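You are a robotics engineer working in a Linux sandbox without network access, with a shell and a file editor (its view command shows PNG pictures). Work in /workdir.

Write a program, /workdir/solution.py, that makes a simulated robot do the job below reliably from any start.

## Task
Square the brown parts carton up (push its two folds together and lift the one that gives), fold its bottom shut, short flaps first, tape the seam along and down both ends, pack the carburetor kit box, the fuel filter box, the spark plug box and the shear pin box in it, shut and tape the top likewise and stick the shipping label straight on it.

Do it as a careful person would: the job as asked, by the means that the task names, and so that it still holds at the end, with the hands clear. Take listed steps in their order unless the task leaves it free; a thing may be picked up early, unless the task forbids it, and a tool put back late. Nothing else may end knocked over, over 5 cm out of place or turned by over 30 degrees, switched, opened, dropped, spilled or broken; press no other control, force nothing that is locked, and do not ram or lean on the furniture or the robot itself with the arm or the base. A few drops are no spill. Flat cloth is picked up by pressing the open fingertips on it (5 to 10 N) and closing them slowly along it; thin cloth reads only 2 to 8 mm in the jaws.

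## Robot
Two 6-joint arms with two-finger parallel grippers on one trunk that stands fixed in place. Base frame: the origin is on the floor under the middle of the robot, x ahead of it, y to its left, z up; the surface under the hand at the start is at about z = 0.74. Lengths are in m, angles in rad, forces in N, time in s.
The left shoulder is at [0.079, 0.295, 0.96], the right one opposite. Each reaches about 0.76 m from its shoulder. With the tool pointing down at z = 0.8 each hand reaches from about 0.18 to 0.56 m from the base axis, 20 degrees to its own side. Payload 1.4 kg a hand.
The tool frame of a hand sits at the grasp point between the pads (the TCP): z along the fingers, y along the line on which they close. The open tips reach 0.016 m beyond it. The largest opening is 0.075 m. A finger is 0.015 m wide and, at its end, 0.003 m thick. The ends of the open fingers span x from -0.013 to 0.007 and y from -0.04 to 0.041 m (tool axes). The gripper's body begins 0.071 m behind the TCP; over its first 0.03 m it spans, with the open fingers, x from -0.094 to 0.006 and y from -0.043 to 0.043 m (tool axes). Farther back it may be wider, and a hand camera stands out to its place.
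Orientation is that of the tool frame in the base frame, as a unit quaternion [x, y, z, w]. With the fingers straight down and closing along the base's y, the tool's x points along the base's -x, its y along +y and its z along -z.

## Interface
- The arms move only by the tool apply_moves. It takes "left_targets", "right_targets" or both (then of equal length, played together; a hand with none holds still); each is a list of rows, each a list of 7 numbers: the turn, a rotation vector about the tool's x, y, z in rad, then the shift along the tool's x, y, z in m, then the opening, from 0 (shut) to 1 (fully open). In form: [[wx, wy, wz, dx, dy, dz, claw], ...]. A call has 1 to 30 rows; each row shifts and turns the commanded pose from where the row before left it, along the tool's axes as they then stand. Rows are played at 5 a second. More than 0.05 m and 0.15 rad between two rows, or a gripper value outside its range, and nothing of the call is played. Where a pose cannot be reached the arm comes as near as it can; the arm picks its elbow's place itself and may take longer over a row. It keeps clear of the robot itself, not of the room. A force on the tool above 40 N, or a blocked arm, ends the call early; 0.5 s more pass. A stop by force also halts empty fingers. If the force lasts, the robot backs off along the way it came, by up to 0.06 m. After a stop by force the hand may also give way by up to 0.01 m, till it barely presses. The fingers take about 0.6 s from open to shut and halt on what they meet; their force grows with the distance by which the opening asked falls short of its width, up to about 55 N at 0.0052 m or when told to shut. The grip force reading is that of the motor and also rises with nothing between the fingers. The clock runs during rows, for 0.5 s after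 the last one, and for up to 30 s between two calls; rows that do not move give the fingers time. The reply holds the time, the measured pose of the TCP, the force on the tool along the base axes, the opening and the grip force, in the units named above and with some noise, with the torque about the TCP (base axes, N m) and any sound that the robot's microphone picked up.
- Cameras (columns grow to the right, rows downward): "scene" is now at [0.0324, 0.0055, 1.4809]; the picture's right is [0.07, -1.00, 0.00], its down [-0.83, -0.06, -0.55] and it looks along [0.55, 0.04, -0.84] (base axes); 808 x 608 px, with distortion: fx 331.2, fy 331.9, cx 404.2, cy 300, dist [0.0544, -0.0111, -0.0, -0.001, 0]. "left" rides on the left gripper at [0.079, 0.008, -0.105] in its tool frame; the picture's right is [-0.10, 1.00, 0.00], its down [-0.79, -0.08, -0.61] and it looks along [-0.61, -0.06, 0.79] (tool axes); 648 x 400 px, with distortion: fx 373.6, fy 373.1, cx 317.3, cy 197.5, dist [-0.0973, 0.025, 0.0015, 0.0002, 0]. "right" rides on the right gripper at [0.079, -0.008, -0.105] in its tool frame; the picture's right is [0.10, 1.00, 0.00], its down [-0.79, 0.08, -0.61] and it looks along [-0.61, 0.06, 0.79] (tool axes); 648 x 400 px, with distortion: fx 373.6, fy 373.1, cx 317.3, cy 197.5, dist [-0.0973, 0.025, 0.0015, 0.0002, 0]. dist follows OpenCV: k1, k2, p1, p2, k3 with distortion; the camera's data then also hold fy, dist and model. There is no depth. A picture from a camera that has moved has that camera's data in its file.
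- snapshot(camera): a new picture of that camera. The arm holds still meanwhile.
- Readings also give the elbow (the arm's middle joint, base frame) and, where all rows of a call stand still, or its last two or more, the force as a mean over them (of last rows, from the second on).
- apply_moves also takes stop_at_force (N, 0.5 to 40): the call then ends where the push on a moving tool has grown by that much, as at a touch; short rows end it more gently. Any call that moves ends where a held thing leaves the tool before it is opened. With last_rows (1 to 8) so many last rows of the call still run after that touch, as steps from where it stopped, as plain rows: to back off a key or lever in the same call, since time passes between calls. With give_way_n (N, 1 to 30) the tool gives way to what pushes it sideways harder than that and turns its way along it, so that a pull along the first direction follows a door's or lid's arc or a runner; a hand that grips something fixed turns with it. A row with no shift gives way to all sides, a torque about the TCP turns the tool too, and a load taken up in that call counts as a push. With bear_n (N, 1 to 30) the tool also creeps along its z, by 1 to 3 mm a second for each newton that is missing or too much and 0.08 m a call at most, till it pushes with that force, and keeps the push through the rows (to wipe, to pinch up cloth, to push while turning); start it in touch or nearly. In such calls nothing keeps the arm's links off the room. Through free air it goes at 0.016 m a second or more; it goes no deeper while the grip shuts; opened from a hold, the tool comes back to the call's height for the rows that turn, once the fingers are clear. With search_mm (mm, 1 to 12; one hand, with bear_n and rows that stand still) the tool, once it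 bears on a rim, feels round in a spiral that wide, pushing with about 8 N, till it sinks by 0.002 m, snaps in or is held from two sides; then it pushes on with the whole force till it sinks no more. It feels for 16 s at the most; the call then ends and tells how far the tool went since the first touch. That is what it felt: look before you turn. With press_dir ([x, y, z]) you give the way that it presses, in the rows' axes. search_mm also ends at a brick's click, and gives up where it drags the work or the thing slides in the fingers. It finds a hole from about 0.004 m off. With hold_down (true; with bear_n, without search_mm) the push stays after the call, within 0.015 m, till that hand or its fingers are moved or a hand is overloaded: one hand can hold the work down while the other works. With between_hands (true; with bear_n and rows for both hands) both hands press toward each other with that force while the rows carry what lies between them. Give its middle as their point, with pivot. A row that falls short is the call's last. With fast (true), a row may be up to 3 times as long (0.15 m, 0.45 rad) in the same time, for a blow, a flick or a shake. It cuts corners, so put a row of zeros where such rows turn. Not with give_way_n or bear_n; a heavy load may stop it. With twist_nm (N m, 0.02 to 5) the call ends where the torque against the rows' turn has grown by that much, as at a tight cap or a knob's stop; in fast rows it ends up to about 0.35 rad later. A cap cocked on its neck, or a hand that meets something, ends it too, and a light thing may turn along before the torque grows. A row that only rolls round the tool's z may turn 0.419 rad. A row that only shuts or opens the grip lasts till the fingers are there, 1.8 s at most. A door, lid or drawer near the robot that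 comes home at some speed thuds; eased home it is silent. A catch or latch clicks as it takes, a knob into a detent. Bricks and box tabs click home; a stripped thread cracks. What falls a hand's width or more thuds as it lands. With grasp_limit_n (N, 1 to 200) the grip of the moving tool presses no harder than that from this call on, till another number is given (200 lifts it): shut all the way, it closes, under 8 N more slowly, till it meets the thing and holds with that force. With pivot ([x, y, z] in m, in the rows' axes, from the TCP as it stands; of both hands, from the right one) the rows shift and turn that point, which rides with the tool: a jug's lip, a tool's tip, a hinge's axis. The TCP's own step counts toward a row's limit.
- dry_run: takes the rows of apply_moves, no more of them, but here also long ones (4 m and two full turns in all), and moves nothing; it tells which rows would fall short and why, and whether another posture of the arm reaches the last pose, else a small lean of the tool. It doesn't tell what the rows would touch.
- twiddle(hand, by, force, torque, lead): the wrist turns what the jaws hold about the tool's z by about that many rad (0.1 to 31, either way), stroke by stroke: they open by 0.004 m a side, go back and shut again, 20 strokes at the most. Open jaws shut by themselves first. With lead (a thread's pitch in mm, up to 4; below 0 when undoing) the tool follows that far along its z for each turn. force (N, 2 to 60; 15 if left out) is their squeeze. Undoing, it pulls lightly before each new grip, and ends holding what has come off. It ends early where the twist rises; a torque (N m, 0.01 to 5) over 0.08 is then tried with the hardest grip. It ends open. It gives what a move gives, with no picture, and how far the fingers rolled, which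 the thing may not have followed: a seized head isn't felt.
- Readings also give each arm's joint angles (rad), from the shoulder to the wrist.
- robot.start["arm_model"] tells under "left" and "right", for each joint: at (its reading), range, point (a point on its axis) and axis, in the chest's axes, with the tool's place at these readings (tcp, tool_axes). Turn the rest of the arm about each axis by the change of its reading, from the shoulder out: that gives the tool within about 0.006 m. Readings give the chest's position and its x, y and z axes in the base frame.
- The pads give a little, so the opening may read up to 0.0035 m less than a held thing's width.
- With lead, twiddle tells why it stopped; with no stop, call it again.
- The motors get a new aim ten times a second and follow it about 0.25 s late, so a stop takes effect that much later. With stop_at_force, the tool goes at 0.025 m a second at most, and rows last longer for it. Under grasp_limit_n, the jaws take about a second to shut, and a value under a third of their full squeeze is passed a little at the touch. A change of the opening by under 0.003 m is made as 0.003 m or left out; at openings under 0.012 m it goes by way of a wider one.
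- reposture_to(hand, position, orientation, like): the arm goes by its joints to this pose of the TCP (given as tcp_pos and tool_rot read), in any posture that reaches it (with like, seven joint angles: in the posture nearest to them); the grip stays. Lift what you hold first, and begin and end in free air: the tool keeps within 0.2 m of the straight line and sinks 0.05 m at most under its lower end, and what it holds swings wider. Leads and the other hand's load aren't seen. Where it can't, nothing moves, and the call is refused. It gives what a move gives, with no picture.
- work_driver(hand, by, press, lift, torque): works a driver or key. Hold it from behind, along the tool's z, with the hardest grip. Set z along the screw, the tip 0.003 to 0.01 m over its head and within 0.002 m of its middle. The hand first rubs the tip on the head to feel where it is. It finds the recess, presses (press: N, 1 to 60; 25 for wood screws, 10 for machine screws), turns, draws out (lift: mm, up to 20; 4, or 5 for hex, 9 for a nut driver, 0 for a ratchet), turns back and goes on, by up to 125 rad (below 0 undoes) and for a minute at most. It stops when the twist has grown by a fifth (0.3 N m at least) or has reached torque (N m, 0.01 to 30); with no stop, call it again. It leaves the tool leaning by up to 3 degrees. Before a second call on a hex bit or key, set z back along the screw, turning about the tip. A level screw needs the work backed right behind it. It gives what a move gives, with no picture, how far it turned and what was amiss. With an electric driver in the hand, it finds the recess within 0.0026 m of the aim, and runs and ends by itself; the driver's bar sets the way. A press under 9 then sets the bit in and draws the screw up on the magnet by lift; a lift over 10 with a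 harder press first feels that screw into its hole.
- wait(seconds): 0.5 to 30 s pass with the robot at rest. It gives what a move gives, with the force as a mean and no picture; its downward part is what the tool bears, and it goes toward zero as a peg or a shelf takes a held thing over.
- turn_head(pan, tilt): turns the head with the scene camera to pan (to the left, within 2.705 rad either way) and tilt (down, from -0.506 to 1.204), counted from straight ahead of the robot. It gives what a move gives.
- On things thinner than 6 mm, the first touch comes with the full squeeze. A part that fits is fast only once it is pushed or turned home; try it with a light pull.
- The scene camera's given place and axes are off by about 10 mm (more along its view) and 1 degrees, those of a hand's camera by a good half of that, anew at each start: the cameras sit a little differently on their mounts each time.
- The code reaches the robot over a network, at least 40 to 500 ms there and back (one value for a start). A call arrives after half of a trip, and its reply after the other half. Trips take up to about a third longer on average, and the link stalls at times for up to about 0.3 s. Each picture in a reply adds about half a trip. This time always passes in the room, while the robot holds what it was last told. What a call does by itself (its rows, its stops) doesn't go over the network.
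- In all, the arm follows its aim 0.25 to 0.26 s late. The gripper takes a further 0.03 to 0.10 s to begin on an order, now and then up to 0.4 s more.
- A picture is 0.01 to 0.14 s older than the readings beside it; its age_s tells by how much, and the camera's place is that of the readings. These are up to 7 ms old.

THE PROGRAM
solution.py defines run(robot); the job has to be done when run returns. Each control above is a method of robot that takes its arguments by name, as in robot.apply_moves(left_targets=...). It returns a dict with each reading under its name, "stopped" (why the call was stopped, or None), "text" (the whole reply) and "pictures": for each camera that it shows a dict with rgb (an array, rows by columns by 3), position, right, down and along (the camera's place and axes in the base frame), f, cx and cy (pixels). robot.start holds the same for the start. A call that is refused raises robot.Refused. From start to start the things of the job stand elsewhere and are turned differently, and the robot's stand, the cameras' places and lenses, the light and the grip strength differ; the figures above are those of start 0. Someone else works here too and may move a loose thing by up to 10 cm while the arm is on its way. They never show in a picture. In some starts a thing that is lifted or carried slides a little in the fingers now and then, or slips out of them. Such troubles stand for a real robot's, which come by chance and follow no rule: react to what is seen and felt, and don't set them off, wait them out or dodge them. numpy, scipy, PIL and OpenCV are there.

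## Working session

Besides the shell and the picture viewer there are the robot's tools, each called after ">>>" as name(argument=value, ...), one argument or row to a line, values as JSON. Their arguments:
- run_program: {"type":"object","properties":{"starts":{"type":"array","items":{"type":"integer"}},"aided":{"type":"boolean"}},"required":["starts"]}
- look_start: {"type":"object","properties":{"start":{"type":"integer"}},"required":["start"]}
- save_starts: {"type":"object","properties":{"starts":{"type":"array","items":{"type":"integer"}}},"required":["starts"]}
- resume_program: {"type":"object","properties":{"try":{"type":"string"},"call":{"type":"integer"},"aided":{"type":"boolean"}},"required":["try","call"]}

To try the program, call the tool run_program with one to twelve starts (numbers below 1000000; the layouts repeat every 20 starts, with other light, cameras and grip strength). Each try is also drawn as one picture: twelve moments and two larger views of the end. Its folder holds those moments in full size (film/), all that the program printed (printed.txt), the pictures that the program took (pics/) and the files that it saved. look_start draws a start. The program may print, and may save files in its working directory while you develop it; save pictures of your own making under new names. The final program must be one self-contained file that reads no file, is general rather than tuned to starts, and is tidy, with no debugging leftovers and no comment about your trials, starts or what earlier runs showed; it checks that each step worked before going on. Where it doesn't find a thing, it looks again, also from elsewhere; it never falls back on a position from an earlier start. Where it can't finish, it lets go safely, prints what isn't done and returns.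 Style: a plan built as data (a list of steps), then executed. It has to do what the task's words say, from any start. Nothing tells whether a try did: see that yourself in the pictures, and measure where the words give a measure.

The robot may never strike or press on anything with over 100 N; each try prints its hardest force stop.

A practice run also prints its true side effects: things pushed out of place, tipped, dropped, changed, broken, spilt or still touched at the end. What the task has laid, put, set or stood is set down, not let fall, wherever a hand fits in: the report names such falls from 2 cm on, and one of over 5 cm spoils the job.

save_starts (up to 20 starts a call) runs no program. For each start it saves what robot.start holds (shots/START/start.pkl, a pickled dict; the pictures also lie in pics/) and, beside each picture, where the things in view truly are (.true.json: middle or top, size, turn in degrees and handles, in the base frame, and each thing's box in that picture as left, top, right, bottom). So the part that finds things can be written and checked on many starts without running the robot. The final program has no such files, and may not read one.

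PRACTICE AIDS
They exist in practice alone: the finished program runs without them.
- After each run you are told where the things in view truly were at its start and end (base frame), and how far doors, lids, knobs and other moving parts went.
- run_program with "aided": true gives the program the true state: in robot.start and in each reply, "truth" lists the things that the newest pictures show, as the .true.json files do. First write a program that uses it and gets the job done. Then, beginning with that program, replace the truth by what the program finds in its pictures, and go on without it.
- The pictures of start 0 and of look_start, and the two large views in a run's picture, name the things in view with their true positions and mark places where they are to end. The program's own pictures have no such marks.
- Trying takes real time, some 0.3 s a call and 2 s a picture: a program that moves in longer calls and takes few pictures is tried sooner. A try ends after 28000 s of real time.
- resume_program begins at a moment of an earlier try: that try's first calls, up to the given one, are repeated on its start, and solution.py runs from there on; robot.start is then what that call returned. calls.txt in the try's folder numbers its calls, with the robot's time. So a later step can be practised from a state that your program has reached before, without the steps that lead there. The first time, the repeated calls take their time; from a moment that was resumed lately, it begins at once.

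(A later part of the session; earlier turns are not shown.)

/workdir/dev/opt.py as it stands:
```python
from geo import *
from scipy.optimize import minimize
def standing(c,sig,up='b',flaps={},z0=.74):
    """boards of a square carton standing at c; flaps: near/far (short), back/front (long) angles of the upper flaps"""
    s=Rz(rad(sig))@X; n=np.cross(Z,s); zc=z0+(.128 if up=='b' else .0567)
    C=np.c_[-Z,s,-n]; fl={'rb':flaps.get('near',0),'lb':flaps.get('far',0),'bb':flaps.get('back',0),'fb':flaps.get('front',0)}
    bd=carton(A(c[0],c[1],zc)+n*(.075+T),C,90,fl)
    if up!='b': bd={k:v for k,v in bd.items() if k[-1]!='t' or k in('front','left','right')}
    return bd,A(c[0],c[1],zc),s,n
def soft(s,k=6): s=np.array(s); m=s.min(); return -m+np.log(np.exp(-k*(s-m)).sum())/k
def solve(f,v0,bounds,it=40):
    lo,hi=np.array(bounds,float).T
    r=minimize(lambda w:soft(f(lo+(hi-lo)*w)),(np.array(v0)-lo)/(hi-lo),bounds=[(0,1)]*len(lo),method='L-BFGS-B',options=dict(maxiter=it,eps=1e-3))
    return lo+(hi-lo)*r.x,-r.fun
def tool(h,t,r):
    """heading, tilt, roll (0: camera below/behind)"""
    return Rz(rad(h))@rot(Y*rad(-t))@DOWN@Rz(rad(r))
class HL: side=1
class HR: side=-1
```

```bash
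cd /workdir; cat dev/stages.py
```

```text
from opt import *
class Abort(Exception): pass
def ok(b):
    r=b.last
    if r.get('stopped') or any('hand out of reach' in k for k in r): raise Abort()
def raise_flap(b):
    L,R=b.L,b.R; C,W=cframe(b)
    RL=C@aim(-100,42,-X); RR=C@blade(15,28,A(.906,0,.42),-Y)
    pt=A(0,-.0375*np.sign(RR[0,1]),.016); a0=-.15; P=W(.02,-.14,0)
    b.move(R=[at(W(-.15,-.25,.1),RR,1,pt),at(W(-.15,-.25,.1),RR,1,pt),at(W(-.16,a0,.03),RR,1,pt)],L=[at(P+A(0,.03,.1),RL,0),at(P+Z*.03,RL),at(P+Z*.03,RL)]); ok(b)
    b.move(R=[at(W(-.16,a0,-.012),RR,1,pt),at(W(-.16,a0,-.010),RR,1,pt)],L=[at(P+Z*.003,RL),press(L,P+Z*.012,RL,(0,0,-18))],step=.01,tag='down'); ok(b)
    z0=where(R,pt)[2]-.74; PL=tip(L)
    b.move(R=[at(W(-.135,a0,z0-.005),RR,1,pt),press(R,W(-.135,a0,z0),RR,C@A(6,0,-3),1,pt)],L=[press(L,PL,RL,(0,0,-18)),press(L,PL,RL,C@A(-4,0,-18))],step=.006,tag='slide'); ok(b)
    b0=(C.T@(where(R,pt)-W(0,0,0)))[0]; H=W(b0+.075,a0,z0)
    sweep(b,R,pt,RR,H,-C[:,0],Z,.075,72,4,7,lead=12,g=1,other=lambda F:press(L,PL,RL,A(-.6*F[0],-.6*F[1],-18)))
    b.move(R=[at(W(-.11,a0,.06),RR,1,pt),at(W(-.15,a0,.05),RR,1,pt)],L=[press(L,PL,RL,(0,0,-10)),at(PL+Z*.01,RL)],step=.015); ok(b)
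    b.via(L,[at(W(0,.06,.15),RL)]); b.snap('scene')
def pinch(b):
    L,R=b.L,b.R; C,W=cframe(b)
    H=W(-.053,-.045,.009); p,Rm=back_frame_tool(H,C,46)
    b.via(R,[(p-Rm[:,2]*.055,Rm,.85)]); ok(b); b.snap('right')
    b.via(R,[(p,Rm,.85)],step=.01); ok(b); b.snap('right')
    b.via(R,[(p,Rm,0)]); ok(b); b.snap('right')
def open_up(b,be=36):
    L,R=b.L,b.R
    Lp,Rp,H,B,B0=twist(0,be,-.05)
    b.move(L=[(Lp[0]+A(0,.08,.03),Lp[1],0),Lp],R=[(R.cp+Z*.08,R.cR,0),Rp]); ok(b); b.snap('scene')
    for us in ((0,.1,.2,.3),(.4,.5,.6),(.7,.8,.9),(1,),):
        tw=[twist(u,be,.015*u) for u in us]
        b.move(L=[t[0] for t in tw],R=[t[1] for t in tw],step=.02,tag='twist'); ok(b); b.snap('scene')
    t=twist(1,be,.04); b.move(L=[t[0]],R=[t[1]],step=.01,tag='twist'); ok(b); b.snap('scene')
def let_go(b,be=36):
    Lp,Rp,H,B,B0=twist(1,be)
    b.via(b.L,[at(H+B0@rot(X*rad(k))@A(.035,.105,.005),Lp[1],0) for k in (20,40)]+[(Lp[0]+A(-.03,.15,.15),Lp[1],0)],step=.02); ok(b); b.snap('scene')
def stand(b,be=25):
    L,R=b.L,b.R
    Lp,Rp,H,B,B0=twist(1,36); H1,B1=stand_pose((.40,.0),-35,.77)
    b.via(R,[(*back_frame_tool(H+(H1-H)*t,slerp(B,B1,t),36+(be-36)*t),0) for t in (.25,.5,.75,1)]); ok(b); b.snap('scene')
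    H1,B1=stand_pose((.40,.0),-35,.735)
    b.via(R,[(*back_frame_tool(H1,B1,be),0)],step=.01); ok(b); b.snap('scene')
def sframe(b):
    """standing carton from truth: centre of the walls, seam direction s (to far right), n (to far left)"""
    t=b.truth['carton']; f=A(*t['centre']); s=Rz(rad(t['yaw']))@X; s*=np.sign(s[0]); n=np.cross(Z,s)
    c=(f+A(*b.truth['carton back wall']['centre']))/2
    return c,s,n
def stand2(b,c,sig,be=35):
    L,R=b.L,b.R
    Lp,Rp,H,B,B0=twist(1,36); H1,B1=stand_pose(c,sig,.775)
    b.via(R,[(*back_frame_tool(H+(H1-H)*t,slerp(B,B1,t),36+(be-36)*t),0) for t in (.25,.5,.75,1)]); ok(b)
    H1,B1=stand_pose(c,sig,.735)
    b.via(R,[(*back_frame_tool(H1,B1,be),0)],step=.01); ok(b)
    H=H1+(R.p-R.cp)
    b.via(R,[(*loaded(-1,*back_frame_tool(H,B1,k),A(0,0,-5)),0) for k in (be,25,15,5)],step=.01); ok(b); b.snap('scene')
    p,Rm=R.p,R.Rm
    b.via(R,[(p,Rm,0),(p,Rm,.8),(p,Rm,.8),(p+Z*.03,Rm@rot(X*0),.8),(p+A(-.01,-.06,.06),aim(40,25,-X),.8)],step=.015); ok(b); b.snap('scene')
def lean(s,t,x): return frame(-Z*math.cos(rad(t))+s*math.sin(rad(t)),x)
def arcs(b,arms,goals,Ft=5,tag='arc',g_=(0,0)):
    """arms: (hand,H,inward,r,Rfun); goals: list of angle tuples"""
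    job={}
    for i,(h,H,s,r,Rf) in enumerate(arms):
        job[h.name[0].upper()]=[press(h,H+r*(Z*math.cos(rad(g[i]))+s*math.sin(rad(g[i]))),Rf(g[i]),Ft*(s*math.cos(rad(g[i]))-Z*math.sin(rad(g[i]))),h.grip) for g in goals]
    b.move(**job,step=.012,tag=tag); ok(b)
def long_flaps(b,upto=(0,15,30,45,60,75,90)):
    L,R=b.L,b.R; c,s,n=sframe(b)
    if s[1]>0 and s[0]<.5: s,n=-s,-n
    HL=c+n*.083+Z*.053-s*.03; HR=c-n*.083+Z*.053-s*.03
    fL=lambda a:tool(-97,np.interp(a,[0,90],[56,44]),np.interp(a,[0,90],[-7,-42]))
    fR=lambda a:tool(np.interp(a,[0,90],[35,70]),np.interp(a,[0,90],[43,40]),np.interp(a,[0,90],[-3,-50]))
    arms=[(L,HL,-n,.052,fL),(R,HR,n,.052,fR)]
    b.move(L=[at(HL+n*.03+Z*.125,fL(0),0),at(HL+n*.03+Z*.05,fL(0),0)],R=[at(HR-n*.055+Z*.11,fR(0),0),at(HR-n*.05+Z*.045,fR(0),0)]); ok(b); b.snap('scene')
    arcs(b,arms,[(0,-10)],2)
    for a in upto[1:]: arcs(b,arms,[(a,a)],6)
    b.snap('scene')
def sframe2(b,sig=-50):
    c,s,n=sframe(b); s0=Rz(rad(sig))@X
    if s@s0<0: s=-s
    return c,s,np.cross(Z,s),deg(math.atan2(s[1],s[0]))
def tl(a,xs,*ps): return tool(*[np.interp(a,xs,[p[i] for p in ps]) for i in range(3)])
def short_flaps(b,deep=128):
    L,R=b.L,b.R; c,s,n,sg=sframe2(b)
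    HL=c-s*.107+Z*.049; HR=c+s*.107+Z*.049
    fL=lambda a:tl(a,[0,90,150],(sg,35,0),(sg,27,0),(sg,18,0))
    fR=lambda a:tl(a,[0,90,160],(77,41,0),(100,37,22),(75,27,-8))
    arms=[(L,HL,s,.05,fL),(R,HR,-s,.05,fR)]
    b.move(L=[at(HL-s*.05+Z*.11,fL(0),1),at(HL-s*.03+Z*.05,fL(0),1)],R=[at(HR+s*.05+Z*.11,aim(60,40,-X),0),at(HR+s*.035+Z*.05,fR(0),0)]); ok(b)
    arcs(b,arms,[(0,0)],2); arcs(b,arms,[(a,a) for a in (10,20,30,45)]); sq(b); arcs(b,arms,[(a,a) for a in (60,75,90)],6); sq(b)
    for g in (100,110,120,130,140):
        arcs(b,arms,[(g,g)],6)
        if min(b.truth[f'carton {k} bottom flap']['now'] for k in ('left','right'))>deep: break
    b.snap('scene')
    b.move(L=[at(HL+s*.045+Z*.01,fL(90)),at(HL+s*.03+Z*.05,fL(60)),at(HL+s*.01+Z*.11,fL(0))],R=[at(HR-s*.045+Z*.01,fR(90)),at(HR-s*.04+Z*.05,fR(60)),at(HR-s*.02+Z*.11,fR(0))],step=.02); ok(b); b.snap('scene')
def long2(b):
    L,R=b.L,b.R; c,s,n,sg=sframe2(b)
    HL=c+n*.079+Z*.053-s*.02; HR=c-n*.079+Z*.053-s*.0
    fL=lambda a:tl(a,[0,90],(-94,56,-7),(-94,44,-42)); fR=lambda a:tl(a,[0,90],(43,43,-3),(78,40,-50))
    RR=tool(sg+90,33,0); P=c+Z*.049-n*.035
    b.move(L=[at(HL+n*.04+Z*.125,fL(0),0),at(HL+n*.03+Z*.045,fL(0),0)],R=[at(P+Z*.09+n*.02,RR,1),at(P+Z*.045+n*.01,RR,1)]); ok(b); b.snap('right')
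    b.via(R,[at(P-Z*.015,RR,1),press(R,P-Z*.018,RR,(0,0,-8),1)],step=.012,tag='hold'); ok(b); b.snap('right')
    aL=(L,HL,-n,.047,fL); aR=(R,HR,n,.052,fR)
    arcs(b,[aL],[(0,)],2); arcs(b,[aL],[(10,),(20,),(30,)],6); b.snap('scene')
    arcs(b,[aL],[(40,)],6)
    b.via(R,[at(P+Z*.03-n*.01,RR,1),at(P+Z*.10-n*.04,RR,1),at(HR-n*.06+Z*.11,fR(0),0),at(HR-n*.055+Z*.045,fR(0),0)],step=.02); ok(b); b.snap('scene')
    aL=(L,HL,-n,.052,fL)
    for gs in ([(40,-10),(40,0),(40,15),(45,30)],[(50,45),(60,60)],[(75,75),(90,90)]): arcs(b,[aL,aR],gs,7)
    b.snap('scene')
def sq(b):
    if abs(b.truth['carton left wall']['now']-90)>12: raise Abort()
def fold(b,arms,goal,Ft=5,lead=14,n=20,wig=None,cap=10,tag='fold'):
    """closed-loop arcs. arms: (hand,H,inward,r,Rfun). wig: sideways direction for the first arm"""
    F=[Ft]*len(arms); Fr=[0.]*len(arms); last=None; goal=np.broadcast_to(goal,len(arms))
    for it in range(n):
        D=[tip(h)-H for h,H,s,r,Rf in arms]
        ph=np.array([deg(math.atan2(d@a[2],d[2])) for d,a in zip(D,arms)]); rr=[math.hypot(d@a[2],d[2]) for d,a in zip(D,arms)]
        b.log('    felt',ph.round(),(np.array(rr)*1e3).round(),F,np.round(Fr,1))
        if (ph>goal-3).all(): return True
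        job={}; tg=np.minimum(np.minimum(ph+lead,(ph-goal).min()+goal+2*lead),goal+2); stall=False
        for i,(h,H,s,r,Rf) in enumerate(arms):
            if last is not None and ph[i]-last[i]<.3*(ltg[i]-last[i]) and ltg[i]-last[i]>8: F[i]=min(cap,F[i]+1); stall=True
            Fr[i]=float(np.clip(Fr[i]+100*(r-rr[i]),-2.5,2.5))
        for i,(h,H,s,r,Rf) in enumerate(arms):
            er=lambda a:Z*math.cos(rad(a))+s*math.sin(rad(a)); m=(ph[i]+tg[i])/2
            side=[0] if wig is None or not stall or ph.max()<50 else [1,-.7,0]
            job[h.name[0].upper()]=[press(h,H+r*er(tg[i]),Rf(tg[i]),F[i]*er(m+90)+Fr[i]*er(m)+(0 if wig is None else wig*k*(1-2*i)),h.grip) for k in side]
        last,ltg=ph,tg
        b.move(**job,step=.012,tag=tag); ok(b)
    return False
def short_flaps(b,deep=130):
    L,R=b.L,b.R; c,s,n,sg=sframe2(b)
    HL=c-s*.109+Z*.049; HR=c+s*.109+Z*.049
    fL=lambda a:tl(a,[0,25,60],(sg+2,20,0),(sg+2,25,0),(sg+2,35,0))
    fR=lambda a:tl(a,[0,90,160],(77,41,0),(100,37,22),(75,27,-8))
    arms=[(L,HL,s,.055,fL),(R,HR,-s,.055,fR)]
    b.move(L=[at(HL-s*.06+Z*.11,tool(sg,40,0),1),at(HL-s*.04+Z*.055,fL(0),1)],R=[at(HR+s*.05+Z*.11,aim(60,40,-X),0),at(HR+s*.035+Z*.055,fR(0),0)]); ok(b)
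    arcs(b,arms,[(-5,-5)],2); fold(b,arms,45,4); sq(b); fold(b,arms,deep,5,wig=n*3,n=14)
    b.snap('scene')
    b.move(L=[at(HL+s*.045+Z*.01,fL(90)),at(HL+s*.03+Z*.05,fL(90)),at(HL+s*.01+Z*.11,fL(90))],R=[at(HR-s*.045+Z*.01,fR(90)),at(HR-s*.04+Z*.05,fR(60)),at(HR-s*.02+Z*.11,fR(0))],step=.02); ok(b); b.snap('scene')
    if min(b.truth[f'carton {k} bottom flap']['now'] for k in ('left','right'))<55: raise Abort()
KV=A(150,150,300)
def servo(b,goals,cap=11,gain=1.,its=1,tol=.004,tag='servo',step=.012):
    """goals: {hand:(P,R)}; each hand's push h.push is carried from call to call"""
    for it in range(its):
        job={h.name[0].upper():[press(h,P,R,h.push,h.grip)] for h,(P,R) in goals.items()}
        b.move(**job,step=step,tag=tag); ok(b); worst=0
        for h,(P,R) in goals.items():
            e=P-tip(h); worst=max(worst,np.linalg.norm(e)); F=h.push+gain*KV*e
            h.push=F*min(1,cap/max(1e-6,np.linalg.norm(F)))
        b.log('    felt',*[(h.name[0],((P-tip(h))*1e3).round(),h.push.round(1)) for h,(P,R) in goals.items()])
        if worst<tol: break
PARK_R=(A(.14,-.58,1.04),tool(-74,25,0),.8)
def gun_truth(b):
    t=b.truth['red tape gun']; return A(*t['handles'][0]),Rz(rad(t['yaw']))
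def turn_gun(b):
    R=b.R; o,G=gun_truth(b)
    gp,gR=gun_grip(0); P=o+G@gp; RG=G@gR
    b.via(R,[(P+Z*.15,RG,.8),(P+Z*.04,RG,.8)]); ok(b)
    b.via(R,[(P,RG,.8),(P,RG,.8)],step=.012); b.via(R,[(P,RG,0)]*3,tag='grip')
    b.via(R,[(P+Z*.04,RG,0)],step=.012,tag='lift')
    c=o+G@A(.1244,.024,0); c2=A(min(c[0],.42),c[1],c[2]); G2=Rz(rad(-90)); o2=c2-G2@A(.1244,.024,0)
    b.via(R,[((o+o2)/2+Z*.04,Rz(rad(-45))@gR,0),(o2+G2@gp+Z*.04,G2@gR,0)],tag='turn'); ok(b)
    b.via(R,[(o2+G2@gp,G2@gR,0)],step=.008,tag='set'); b.via(R,[(None,None,.8)]*3+[(o2+G2@gp+Z*.12,G2@gR,.8)])
    b.truth['red tape gun']=dict(handles=[o2+A(.002,.006,0)],yaw=-89,centre=None); b.via(R,[(A(.33,-.33,.95),DOWN,.8)]); b.snap('right'); b.log(b.truth['red tape gun'],o2)
def take_gun(b,tau=20):
    R=b.R; o,G=gun_truth(b); g=gun_grip2(tau); P=o+G@g[0]; RG=G@g[1]; b.head(0,1.0)
    b.via(R,[(P-RG[:,2]*.14,RG,.8),(P-RG[:,2]*.04,RG,.8)]); ok(b)
    b.via(R,[(P,RG,.8),(P,RG,.8)],step=.012); b.via(R,[(P,RG,0)]*3,tag='grip')
    return lift_gun(b,g)
def lift_gun(b,g):
    R=b.R; P0,G=gun_now(R,g)
    b.via(R,[gun_wp(P0+Z*.02,G,g),gun_wp(P0+Z*.1,G,g)],step=.015,tag='lift'); ok(b)
    b.via(R,[gun_wp(A(.46,-.45,.95),gun_frame(-90,70),g),gun_wp(A(.50,-.25,.93),gun_frame(-50,20),g)],tag='up'); ok(b)
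    return g
def straddle(b,ss=-.07):
    L=b.L; c,s,n,sg=sframe2(b); top=c+Z*.057+s*ss; RL=tool(sg,36,0)
    b.via(L,[at(top+Z*.08,RL,1),at(top+Z*.035,RL,1)]); ok(b)
    b.via(L,[press(L,top+Z*.015,RL,(0,0,-8),1),press(L,top+Z*.008,RL,(0,0,-11),1)],step=.012,tag='straddle'); ok(b)
    b.via(L,[press(L,top,RL,(0,0,-12),k) for k in (.9,.8,.7,.6,.5,.4,.4)],step=.012,tag='straddle'); ok(b)
def true_roller(b,g):
    t=b.truth['red tape gun']; h=A(*t['handles'][0]); d=A(*t['centre'])-h; P,G=gun_now(b.R,g)
    e=unit(A(.0937,.0177,0)); w=unit(G[:,2]-unit(d)*(G[:,2]@unit(d))); Gt=frame(w,d)@frame(Z,e).T
    return h+Gt@ROLLER,Gt
class Taper:
    use_true=False
    def __init__(t,b,g,h=.057):
        t.b=b; t.g=g; c,t.s,t.n,t.sg=sframe2(b); t.top=c+Z*h; t.dn=0; t.M=np.array([t.s,t.n,Z]); t.look()
    def look(t):
        b=t.b; P,G=gun_now(b.R,t.g); t.p=t.M@(P-t.top); t.gam=deg(math.atan2(G[:,0]@t.s,-G[2,0]))
        c,s,n,sg=sframe2(b); Pt,Gt=true_roller(b,t.g); d=Pt-c-Z*.057; t.tp=A(d@s,d@n,d[2])
        b.log('    roller',(t.p*1e3).round(),'true',(A(d@s,d@n,d[2])*1e3).round(),'gam',round(t.gam),'roll',round(deg(G[2,2])),round(deg(Gt[2,2])),'dn',round(t.dn*1e3),'c',(t.M@(c+Z*.057-t.top)*1e3).round(),round(sg-t.sg))
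    def to(t,ss,z,gam,Fs=0,Fz=0,step=.008):
        b=t.b; b.via(b.R,[gun_wp(t.top+t.s*ss+t.n*t.dn+Z*z,gun_frame(t.sg,gam),t.g,t.s*Fs-Z*Fz)],step=step); ok(b); t.look(); t.dn-=.7*(t.tp[1] if t.use_true else t.p[1])
def put_gun(b,g,o,yaw):
    R=b.R; G=Rz(rad(yaw)); P=A(o[0],o[1],.769)+G@ROLLER
    b.via(R,[gun_wp(A(.46,-.45,.95),gun_frame(-90,70),g),gun_wp(P+Z*.1,G,g),gun_wp(P+Z*.04,G,g)],tag='gdown'); ok(b)
    b.via(R,[gun_wp(P+Z*.01,G,g),gun_wp(P,G,g,w=0)],step=.008,tag='gset'); ok(b)
    p,Rm=R.p,R.Rm
    b.via(R,[(p,Rm,0),(p,Rm,.8),(p,Rm,.8),(p,Rm,.8),(p-Rm[:,2]*.12,Rm,.8)]); ok(b)
def grip2(c,sg,z,F,out=0,tilt=55,roll=0,g=1,w=0):
    """waypoints of both hands squeezing the long walls"""
    n=Rz(rad(sg))@Y; P=A(c[0],c[1],z); RR=tool(sg+90,tilt,roll); n=unit(n-RR[:,1]*(n@RR[:,1]))
    RL=tool(max(sg-90,-100),55+deg(-n[2])*.7,0)
    return press(HL,P+n*(.079+out),RL,-n*F+Z*w/2,0),press(HR,P-n*(.079+out),RR,n*F+Z*w/2,g)
def two(b,ws,**kw): b.move(L=[w[0] for w in ws],R=[w[1] for w in ws],**kw); ok(b)
def shift(b,c1,sg1,z):
    c,s,n,sg=sframe2(b,-30)
    two(b,[grip2(c,sg,z+.13,0,.05),grip2(c,sg,z,0,.03)],tag='near')
    two(b,[grip2(c,sg,z,0,.005),grip2(c,sg,z,5)],step=.01,tag='squeeze')
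    two(b,[grip2(c[:2]+(A(*c1)-c[:2])*k,sg+(sg1-sg)*k,z+.008,5) for k in (0,.5,1)]+[grip2(c1,sg1,z,5)],step=.012,tag='shift')
    two(b,[grip2(c1,sg1,z,0,.03)],step=.01,tag='free')
def turn_over(b,c1=(.40,-.02),sg1=0,F=6,sign=1):
    c,s,n,sg=sframe2(b,-30); z=.843
    two(b,[grip2(c,sg,z+.13,0,.05),grip2(c,sg,z,0,.03)],tag='near')
    two(b,[grip2(c,sg,z,0,.005),grip2(c,sg,z,F)],step=.01,tag='squeeze')
    two(b,[grip2(c,sg,z+.03,F,w=1),grip2(c1,sg1,.95,F,w=1)],step=.012,tag='lift'); b.snap('scene')
    G=lambda z,r,F=F,out=0,w=1: grip2(c1,sg1,z,F,out,55+15*math.sin(rad(r)),sign*r,1,w)
    for k in (45,90,135,180): two(b,[G(.95,k-j) for j in (30,15,0)],step=.012,turn=.1,tag='roll'); b.snap('scene')
    two(b,[G(.85,180)],step=.012,tag='lower'); two(b,[G(.818,180,w=0)],step=.008,tag='set'); b.snap('scene')
    two(b,[G(.82,180,0,.03,0)],step=.01,tag='free'); two(b,[G(.97,180,0,.06,0)]); b.snap('scene')
def clasp(c,sg,z,F,a=0,out=0,w=0,both=True,tilt=40):
    """both hands on the long walls, swung by a deg about the axis through them"""
    n=Rz(rad(sg))@Y; P=A(c[0],c[1],z); T=rot(n*rad(a))
    RR=T@tool(sg+90,tilt,0); RL=T@tool(sg-90,tilt,0) if both else tool(max(sg-90,-100),tilt,0)
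    return press(HL,P+n*(.079+out),RL,-n*F+Z*w/2,1 if both else 0),press(HR,P-n*(.079+out),RR,n*F+Z*w/2,1)
def shift(b,c1,sg1,z,F=8,first=True):
    c,s,n,sg=sframe2(b,-30); G=lambda c,sg,z,F,out=0,w=0: clasp(c,sg,z,F,0,out,w,False)
    two(b,[G(c,sg,z+.10,0,.05),G(c,sg,z,0,.025)][0 if first else 1:],tag='near')
    two(b,[G(c,sg,z,0,.005),G(c,sg,z,F)],step=.012,tag='squeeze')
    two(b,[G(c[:2]+(A(*c1)-c[:2])*k,sg+(sg1-sg)*k,z+.02,F,0,1) for k in (0,.5,1)]+[G(c1,sg1,z,F)],step=.012,tag='shift')
    two(b,[G(c1,sg1,z,0,.025)],step=.012,tag='free')
def quarter(b,c,sg,z0,zm,z1,F=8):
    G=lambda z,F,a,out=0,w=0: clasp(c,sg,z,F,a,out,w,False)
    two(b,[G(z0,0,a,.03) for a in (0,-42)],tag='near')
    two(b,[G(z0,0,-42,.005),G(z0,F,-42)],step=.012,tag='squeeze')
    two(b,[G((z0+zm)/2,F,-42,0,1),G(zm,F,-30,0,1)],step=.012,tag='lift'); b.snap('scene')
    two(b,[G(zm,F,a,0,1) for a in (-15,0,15,30,48)],step=.012,turn=.1,tag='turn'); b.snap('scene')
    two(b,[G(z1+.02,F,48,0,1),G(z1-.008,F,48)],step=.01,tag='set')
    two(b,[G(z1-.004,0,48,.03)],step=.012,tag='free'); b.snap('scene')
def rel(b,sg):
    n=Rz(rad(sg))@Y; s=Rz(rad(sg))@X; d=tip(b.L)-tip(b.R); return A(d@s,d@n,d[2])
def quarter2(b,c,sg,z0,zm,z1,F=5,a0=-42,a1=48):
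    s=Rz(rad(sg))@X; cor=np.zeros(3)
    def G(z,F,a,out=0,w=0):
        l,r=clasp(c,sg,z,F,a,out,w,False); return (l[0]-cor/2,l[1],l[2]),(r[0]+cor/2,r[1],r[2])
    def fix():
        d=rel(b,sg); cor[:]+=.6*(s*d[0]+Z*d[2]); b.log('    rel',(d*1e3).round(),(cor*1e3).round())
    two(b,[G(z0,0,a,.03) for a in (0,a0)],tag='near')
    two(b,[G(z0,0,a0,.005),G(z0,F,a0)],step=.012,tag='squeeze'); fix()
    two(b,[G((z0+zm)/2,F,a0,0,1),G(zm,F,a0+12,0,1)],step=.012,tag='lift'); fix(); b.snap('scene')
    for a in np.linspace(a0+12,a1,7)[1:]:
        two(b,[G(zm,F,a,0,1)],step=.012,turn=.1,tag='turn'); fix()
        if rel(b,sg)[1]<.14: raise Abort()
    b.snap('scene')
    two(b,[G(z1+.02,F,a1,0,1),G(z1-.008,F,a1)],step=.01,tag='set')
    two(b,[G(z1-.004,0,a1,.03)],step=.012,tag='free'); b.snap('scene')
def palms(c,sg,z,F,a=0,out=0,w=0,inc=18):
    """outer finger faces flat on the long walls; a: pitch of the tools from straight down"""
    n=Rz(rad(sg))@Y; P=A(c[0],c[1],z); ws=[]
    for h in (HL,HR):
        R0=Rz(rad(sg))@rot(Y*rad(-a))@rot(X*rad(-inc*h.side))@DOWN
        ws.append(press(h,P+n*h.side*(.079+out),R0,-n*h.side*F+Z*w/2,1,A(-.022,-h.side*.052,-.02)))
    return ws
def prel(b,sg):
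    n=Rz(rad(sg))@Y; s=Rz(rad(sg))@X; d=where(b.L,A(-.022,-.052,-.02))-where(b.R,A(-.022,.052,-.02))
    b.log('    rel',(A(d@s,d@n,d[2])*1e3).round(),'inc',round(deg(-b.L.Rm[:,2]@n)),round(deg(b.R.Rm[:,2]@n))); return d@n
def quarter3(b,c,sg,z0,zm,z1,F=7,a0=68,a1=-17):
    G=lambda z,F,a,out=0,w=0: palms(c,sg,z,F,a,out,w)
    two(b,[G(z0,0,a,.03) for a in (25,a0)],tag='near')
    two(b,[G(z0,0,a0,.005),G(z0,F,a0)],step=.012,tag='squeeze'); prel(b,sg); b.snap('scene')
    two(b,[G((z0+zm)/2,F,a0,0,1),G(zm,F,a0-12,0,1)],step=.012,tag='lift'); prel(b,sg)
    for a in np.linspace(a0-12,0,4)[1:]:
        two(b,[G(zm,F,a,0,1)],step=.012,turn=.1,tag='turn')
        if prel(b,sg)<.13: raise Abort()
    b.snap('scene')
    two(b,[G(z1+.02,F,a1,0,1),G(z1-.008,F,a1)],step=.01,tag='set')
    two(b,[G(z1-.004,0,a1,.03)],step=.012,tag='free'); b.snap('scene')
def shift2(b,c1,sg1,z,sg0=-20,F=7,a=30,lift=.02):
    c,s,n,sg=sframe2(b,sg0); G=lambda c,sg,z,F,out=0,w=0: palms(c,sg,z,F,a,out,w); c1=A(*c1)
    two(b,[G(c,sg,z+.12,0,.05),G(c,sg,z,0,.025)],tag='near')
    two(b,[G(c,sg,z,0,.005),G(c,sg,z,F)],step=.012,tag='squeeze'); prel(b,sg)
    two(b,[G(c[:2]+(c1-c[:2])*k,sg+(sg1-sg)*k,z+lift,F,0,1) for k in (0,.5,1)]+[G(c1,sg1,z-.003,F)],step=.012,tag='shift'); prel(b,sg1)
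    two(b,[G(c1,sg1,z,0,.025)],step=.012,tag='free'); two(b,[G(c1,sg1,z+.14,0,.05)])
BOX={'carburetor kit box':(.1,.054,.034),'fuel filter box':(.085,.042,.042),'spark plug box':(.088,.05,.026),'shear pin box':(.07,.045,.03)}
def box_tool(yaw,phi,lam=0): return Rz(rad(yaw))@rot(X*rad(lam))@rot(Y*rad(phi))@DOWN
def pack(b,name,far,row,phi_pick=None):
    L=b.L; l,w,h=BOX[name]; t=b.truth[name]; o=A(*t['centre']); hd=deg(math.atan2(o[1]-.3,o[0]-.06))
    yaw=(t['yaw']-hd+90)%180-90+hd; u=Rz(rad(yaw))@X; off=(l/2-.014)*(-1 if far else 1)
    phi=-14 if far else 2; P=o+u*off; P[2]=.74+h-.018; pp=phi
    while margin(1,*at(P+Z*.05,box_tool(yaw,pp))[:2])<.15 and pp>-50: pp-=4
    RP=box_tool(yaw,pp); b.log('    pick',name,yaw,pp)
    b.via(L,[at(P+Z*.13,box_tool(yaw,pp-12),1),at(P+Z*.05,RP,1)]); ok(b); b.snap('left')
    b.via(L,[at(P,RP,1)],step=.012); b.via(L,[at(P,RP,0)],grasp_limit_n=10,tag='grip')
    b.via(L,[at(P+Z*.04,RP,0)],step=.012); b.log('    box',b.truth[name]['centre'],b.truth[name]['tilt'])
    c,s,n,sg=sframe2(b,-35); c[2]=0; RC=box_tool(sg,phi,10*row); S=.027 if far else .002
    Q=c+s*S+n*row*(.006+w/2); zf=.7474+h-.018
    b.via(L,[at(P+Z*.21,box_tool(yaw,-25),0),at(Q-s*.015-n*row*.01+Z*.975,box_tool(sg,-20,0),0),at(Q-s*.015-n*row*.01+Z*.9,box_tool(sg,phi-5,5*row),0)]); ok(b); b.snap('scene')
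    b.via(L,[at(Q-s*.012-n*row*.008+Z*.83,RC,0),at(Q+Z*.82,RC,0)],step=.012,tag='enter'); ok(b); b.snap('scene')
    b.via(L,[at(Q+Z*(zf+.02),RC,0),at(Q+Z*zf,RC,0)],step=.008,tag='down'); ok(b); b.snap('scene')
    g=(w+.008)/.075
    b.via(L,[at(Q+Z*zf,RC,g)]*3+[at(Q-s*.003+Z*.82,RC,g),at(Q-s*.01-n*row*.01+Z*.9,box_tool(sg,phi-5,5*row),g),at(Q-s*.01+Z*.96,box_tool(sg,-20),g)],step=.015,tag='out'); ok(b)
    b.via(L,[at(A(.36,.25,.96),box_tool(0,-20),1)]); b.snap('scene')
    c,s,n,sg=sframe2(b,-35)
    for k in BOX:
        t=b.truth[k]; d=A(*t['centre'])-c
        if abs(d@n)<.1: b.log('    in',k[:4],round(d@s*1e3),round(d@n*1e3),t['centre'][2],round((t['yaw']-sg+90)%180-90),t['tilt'])
```

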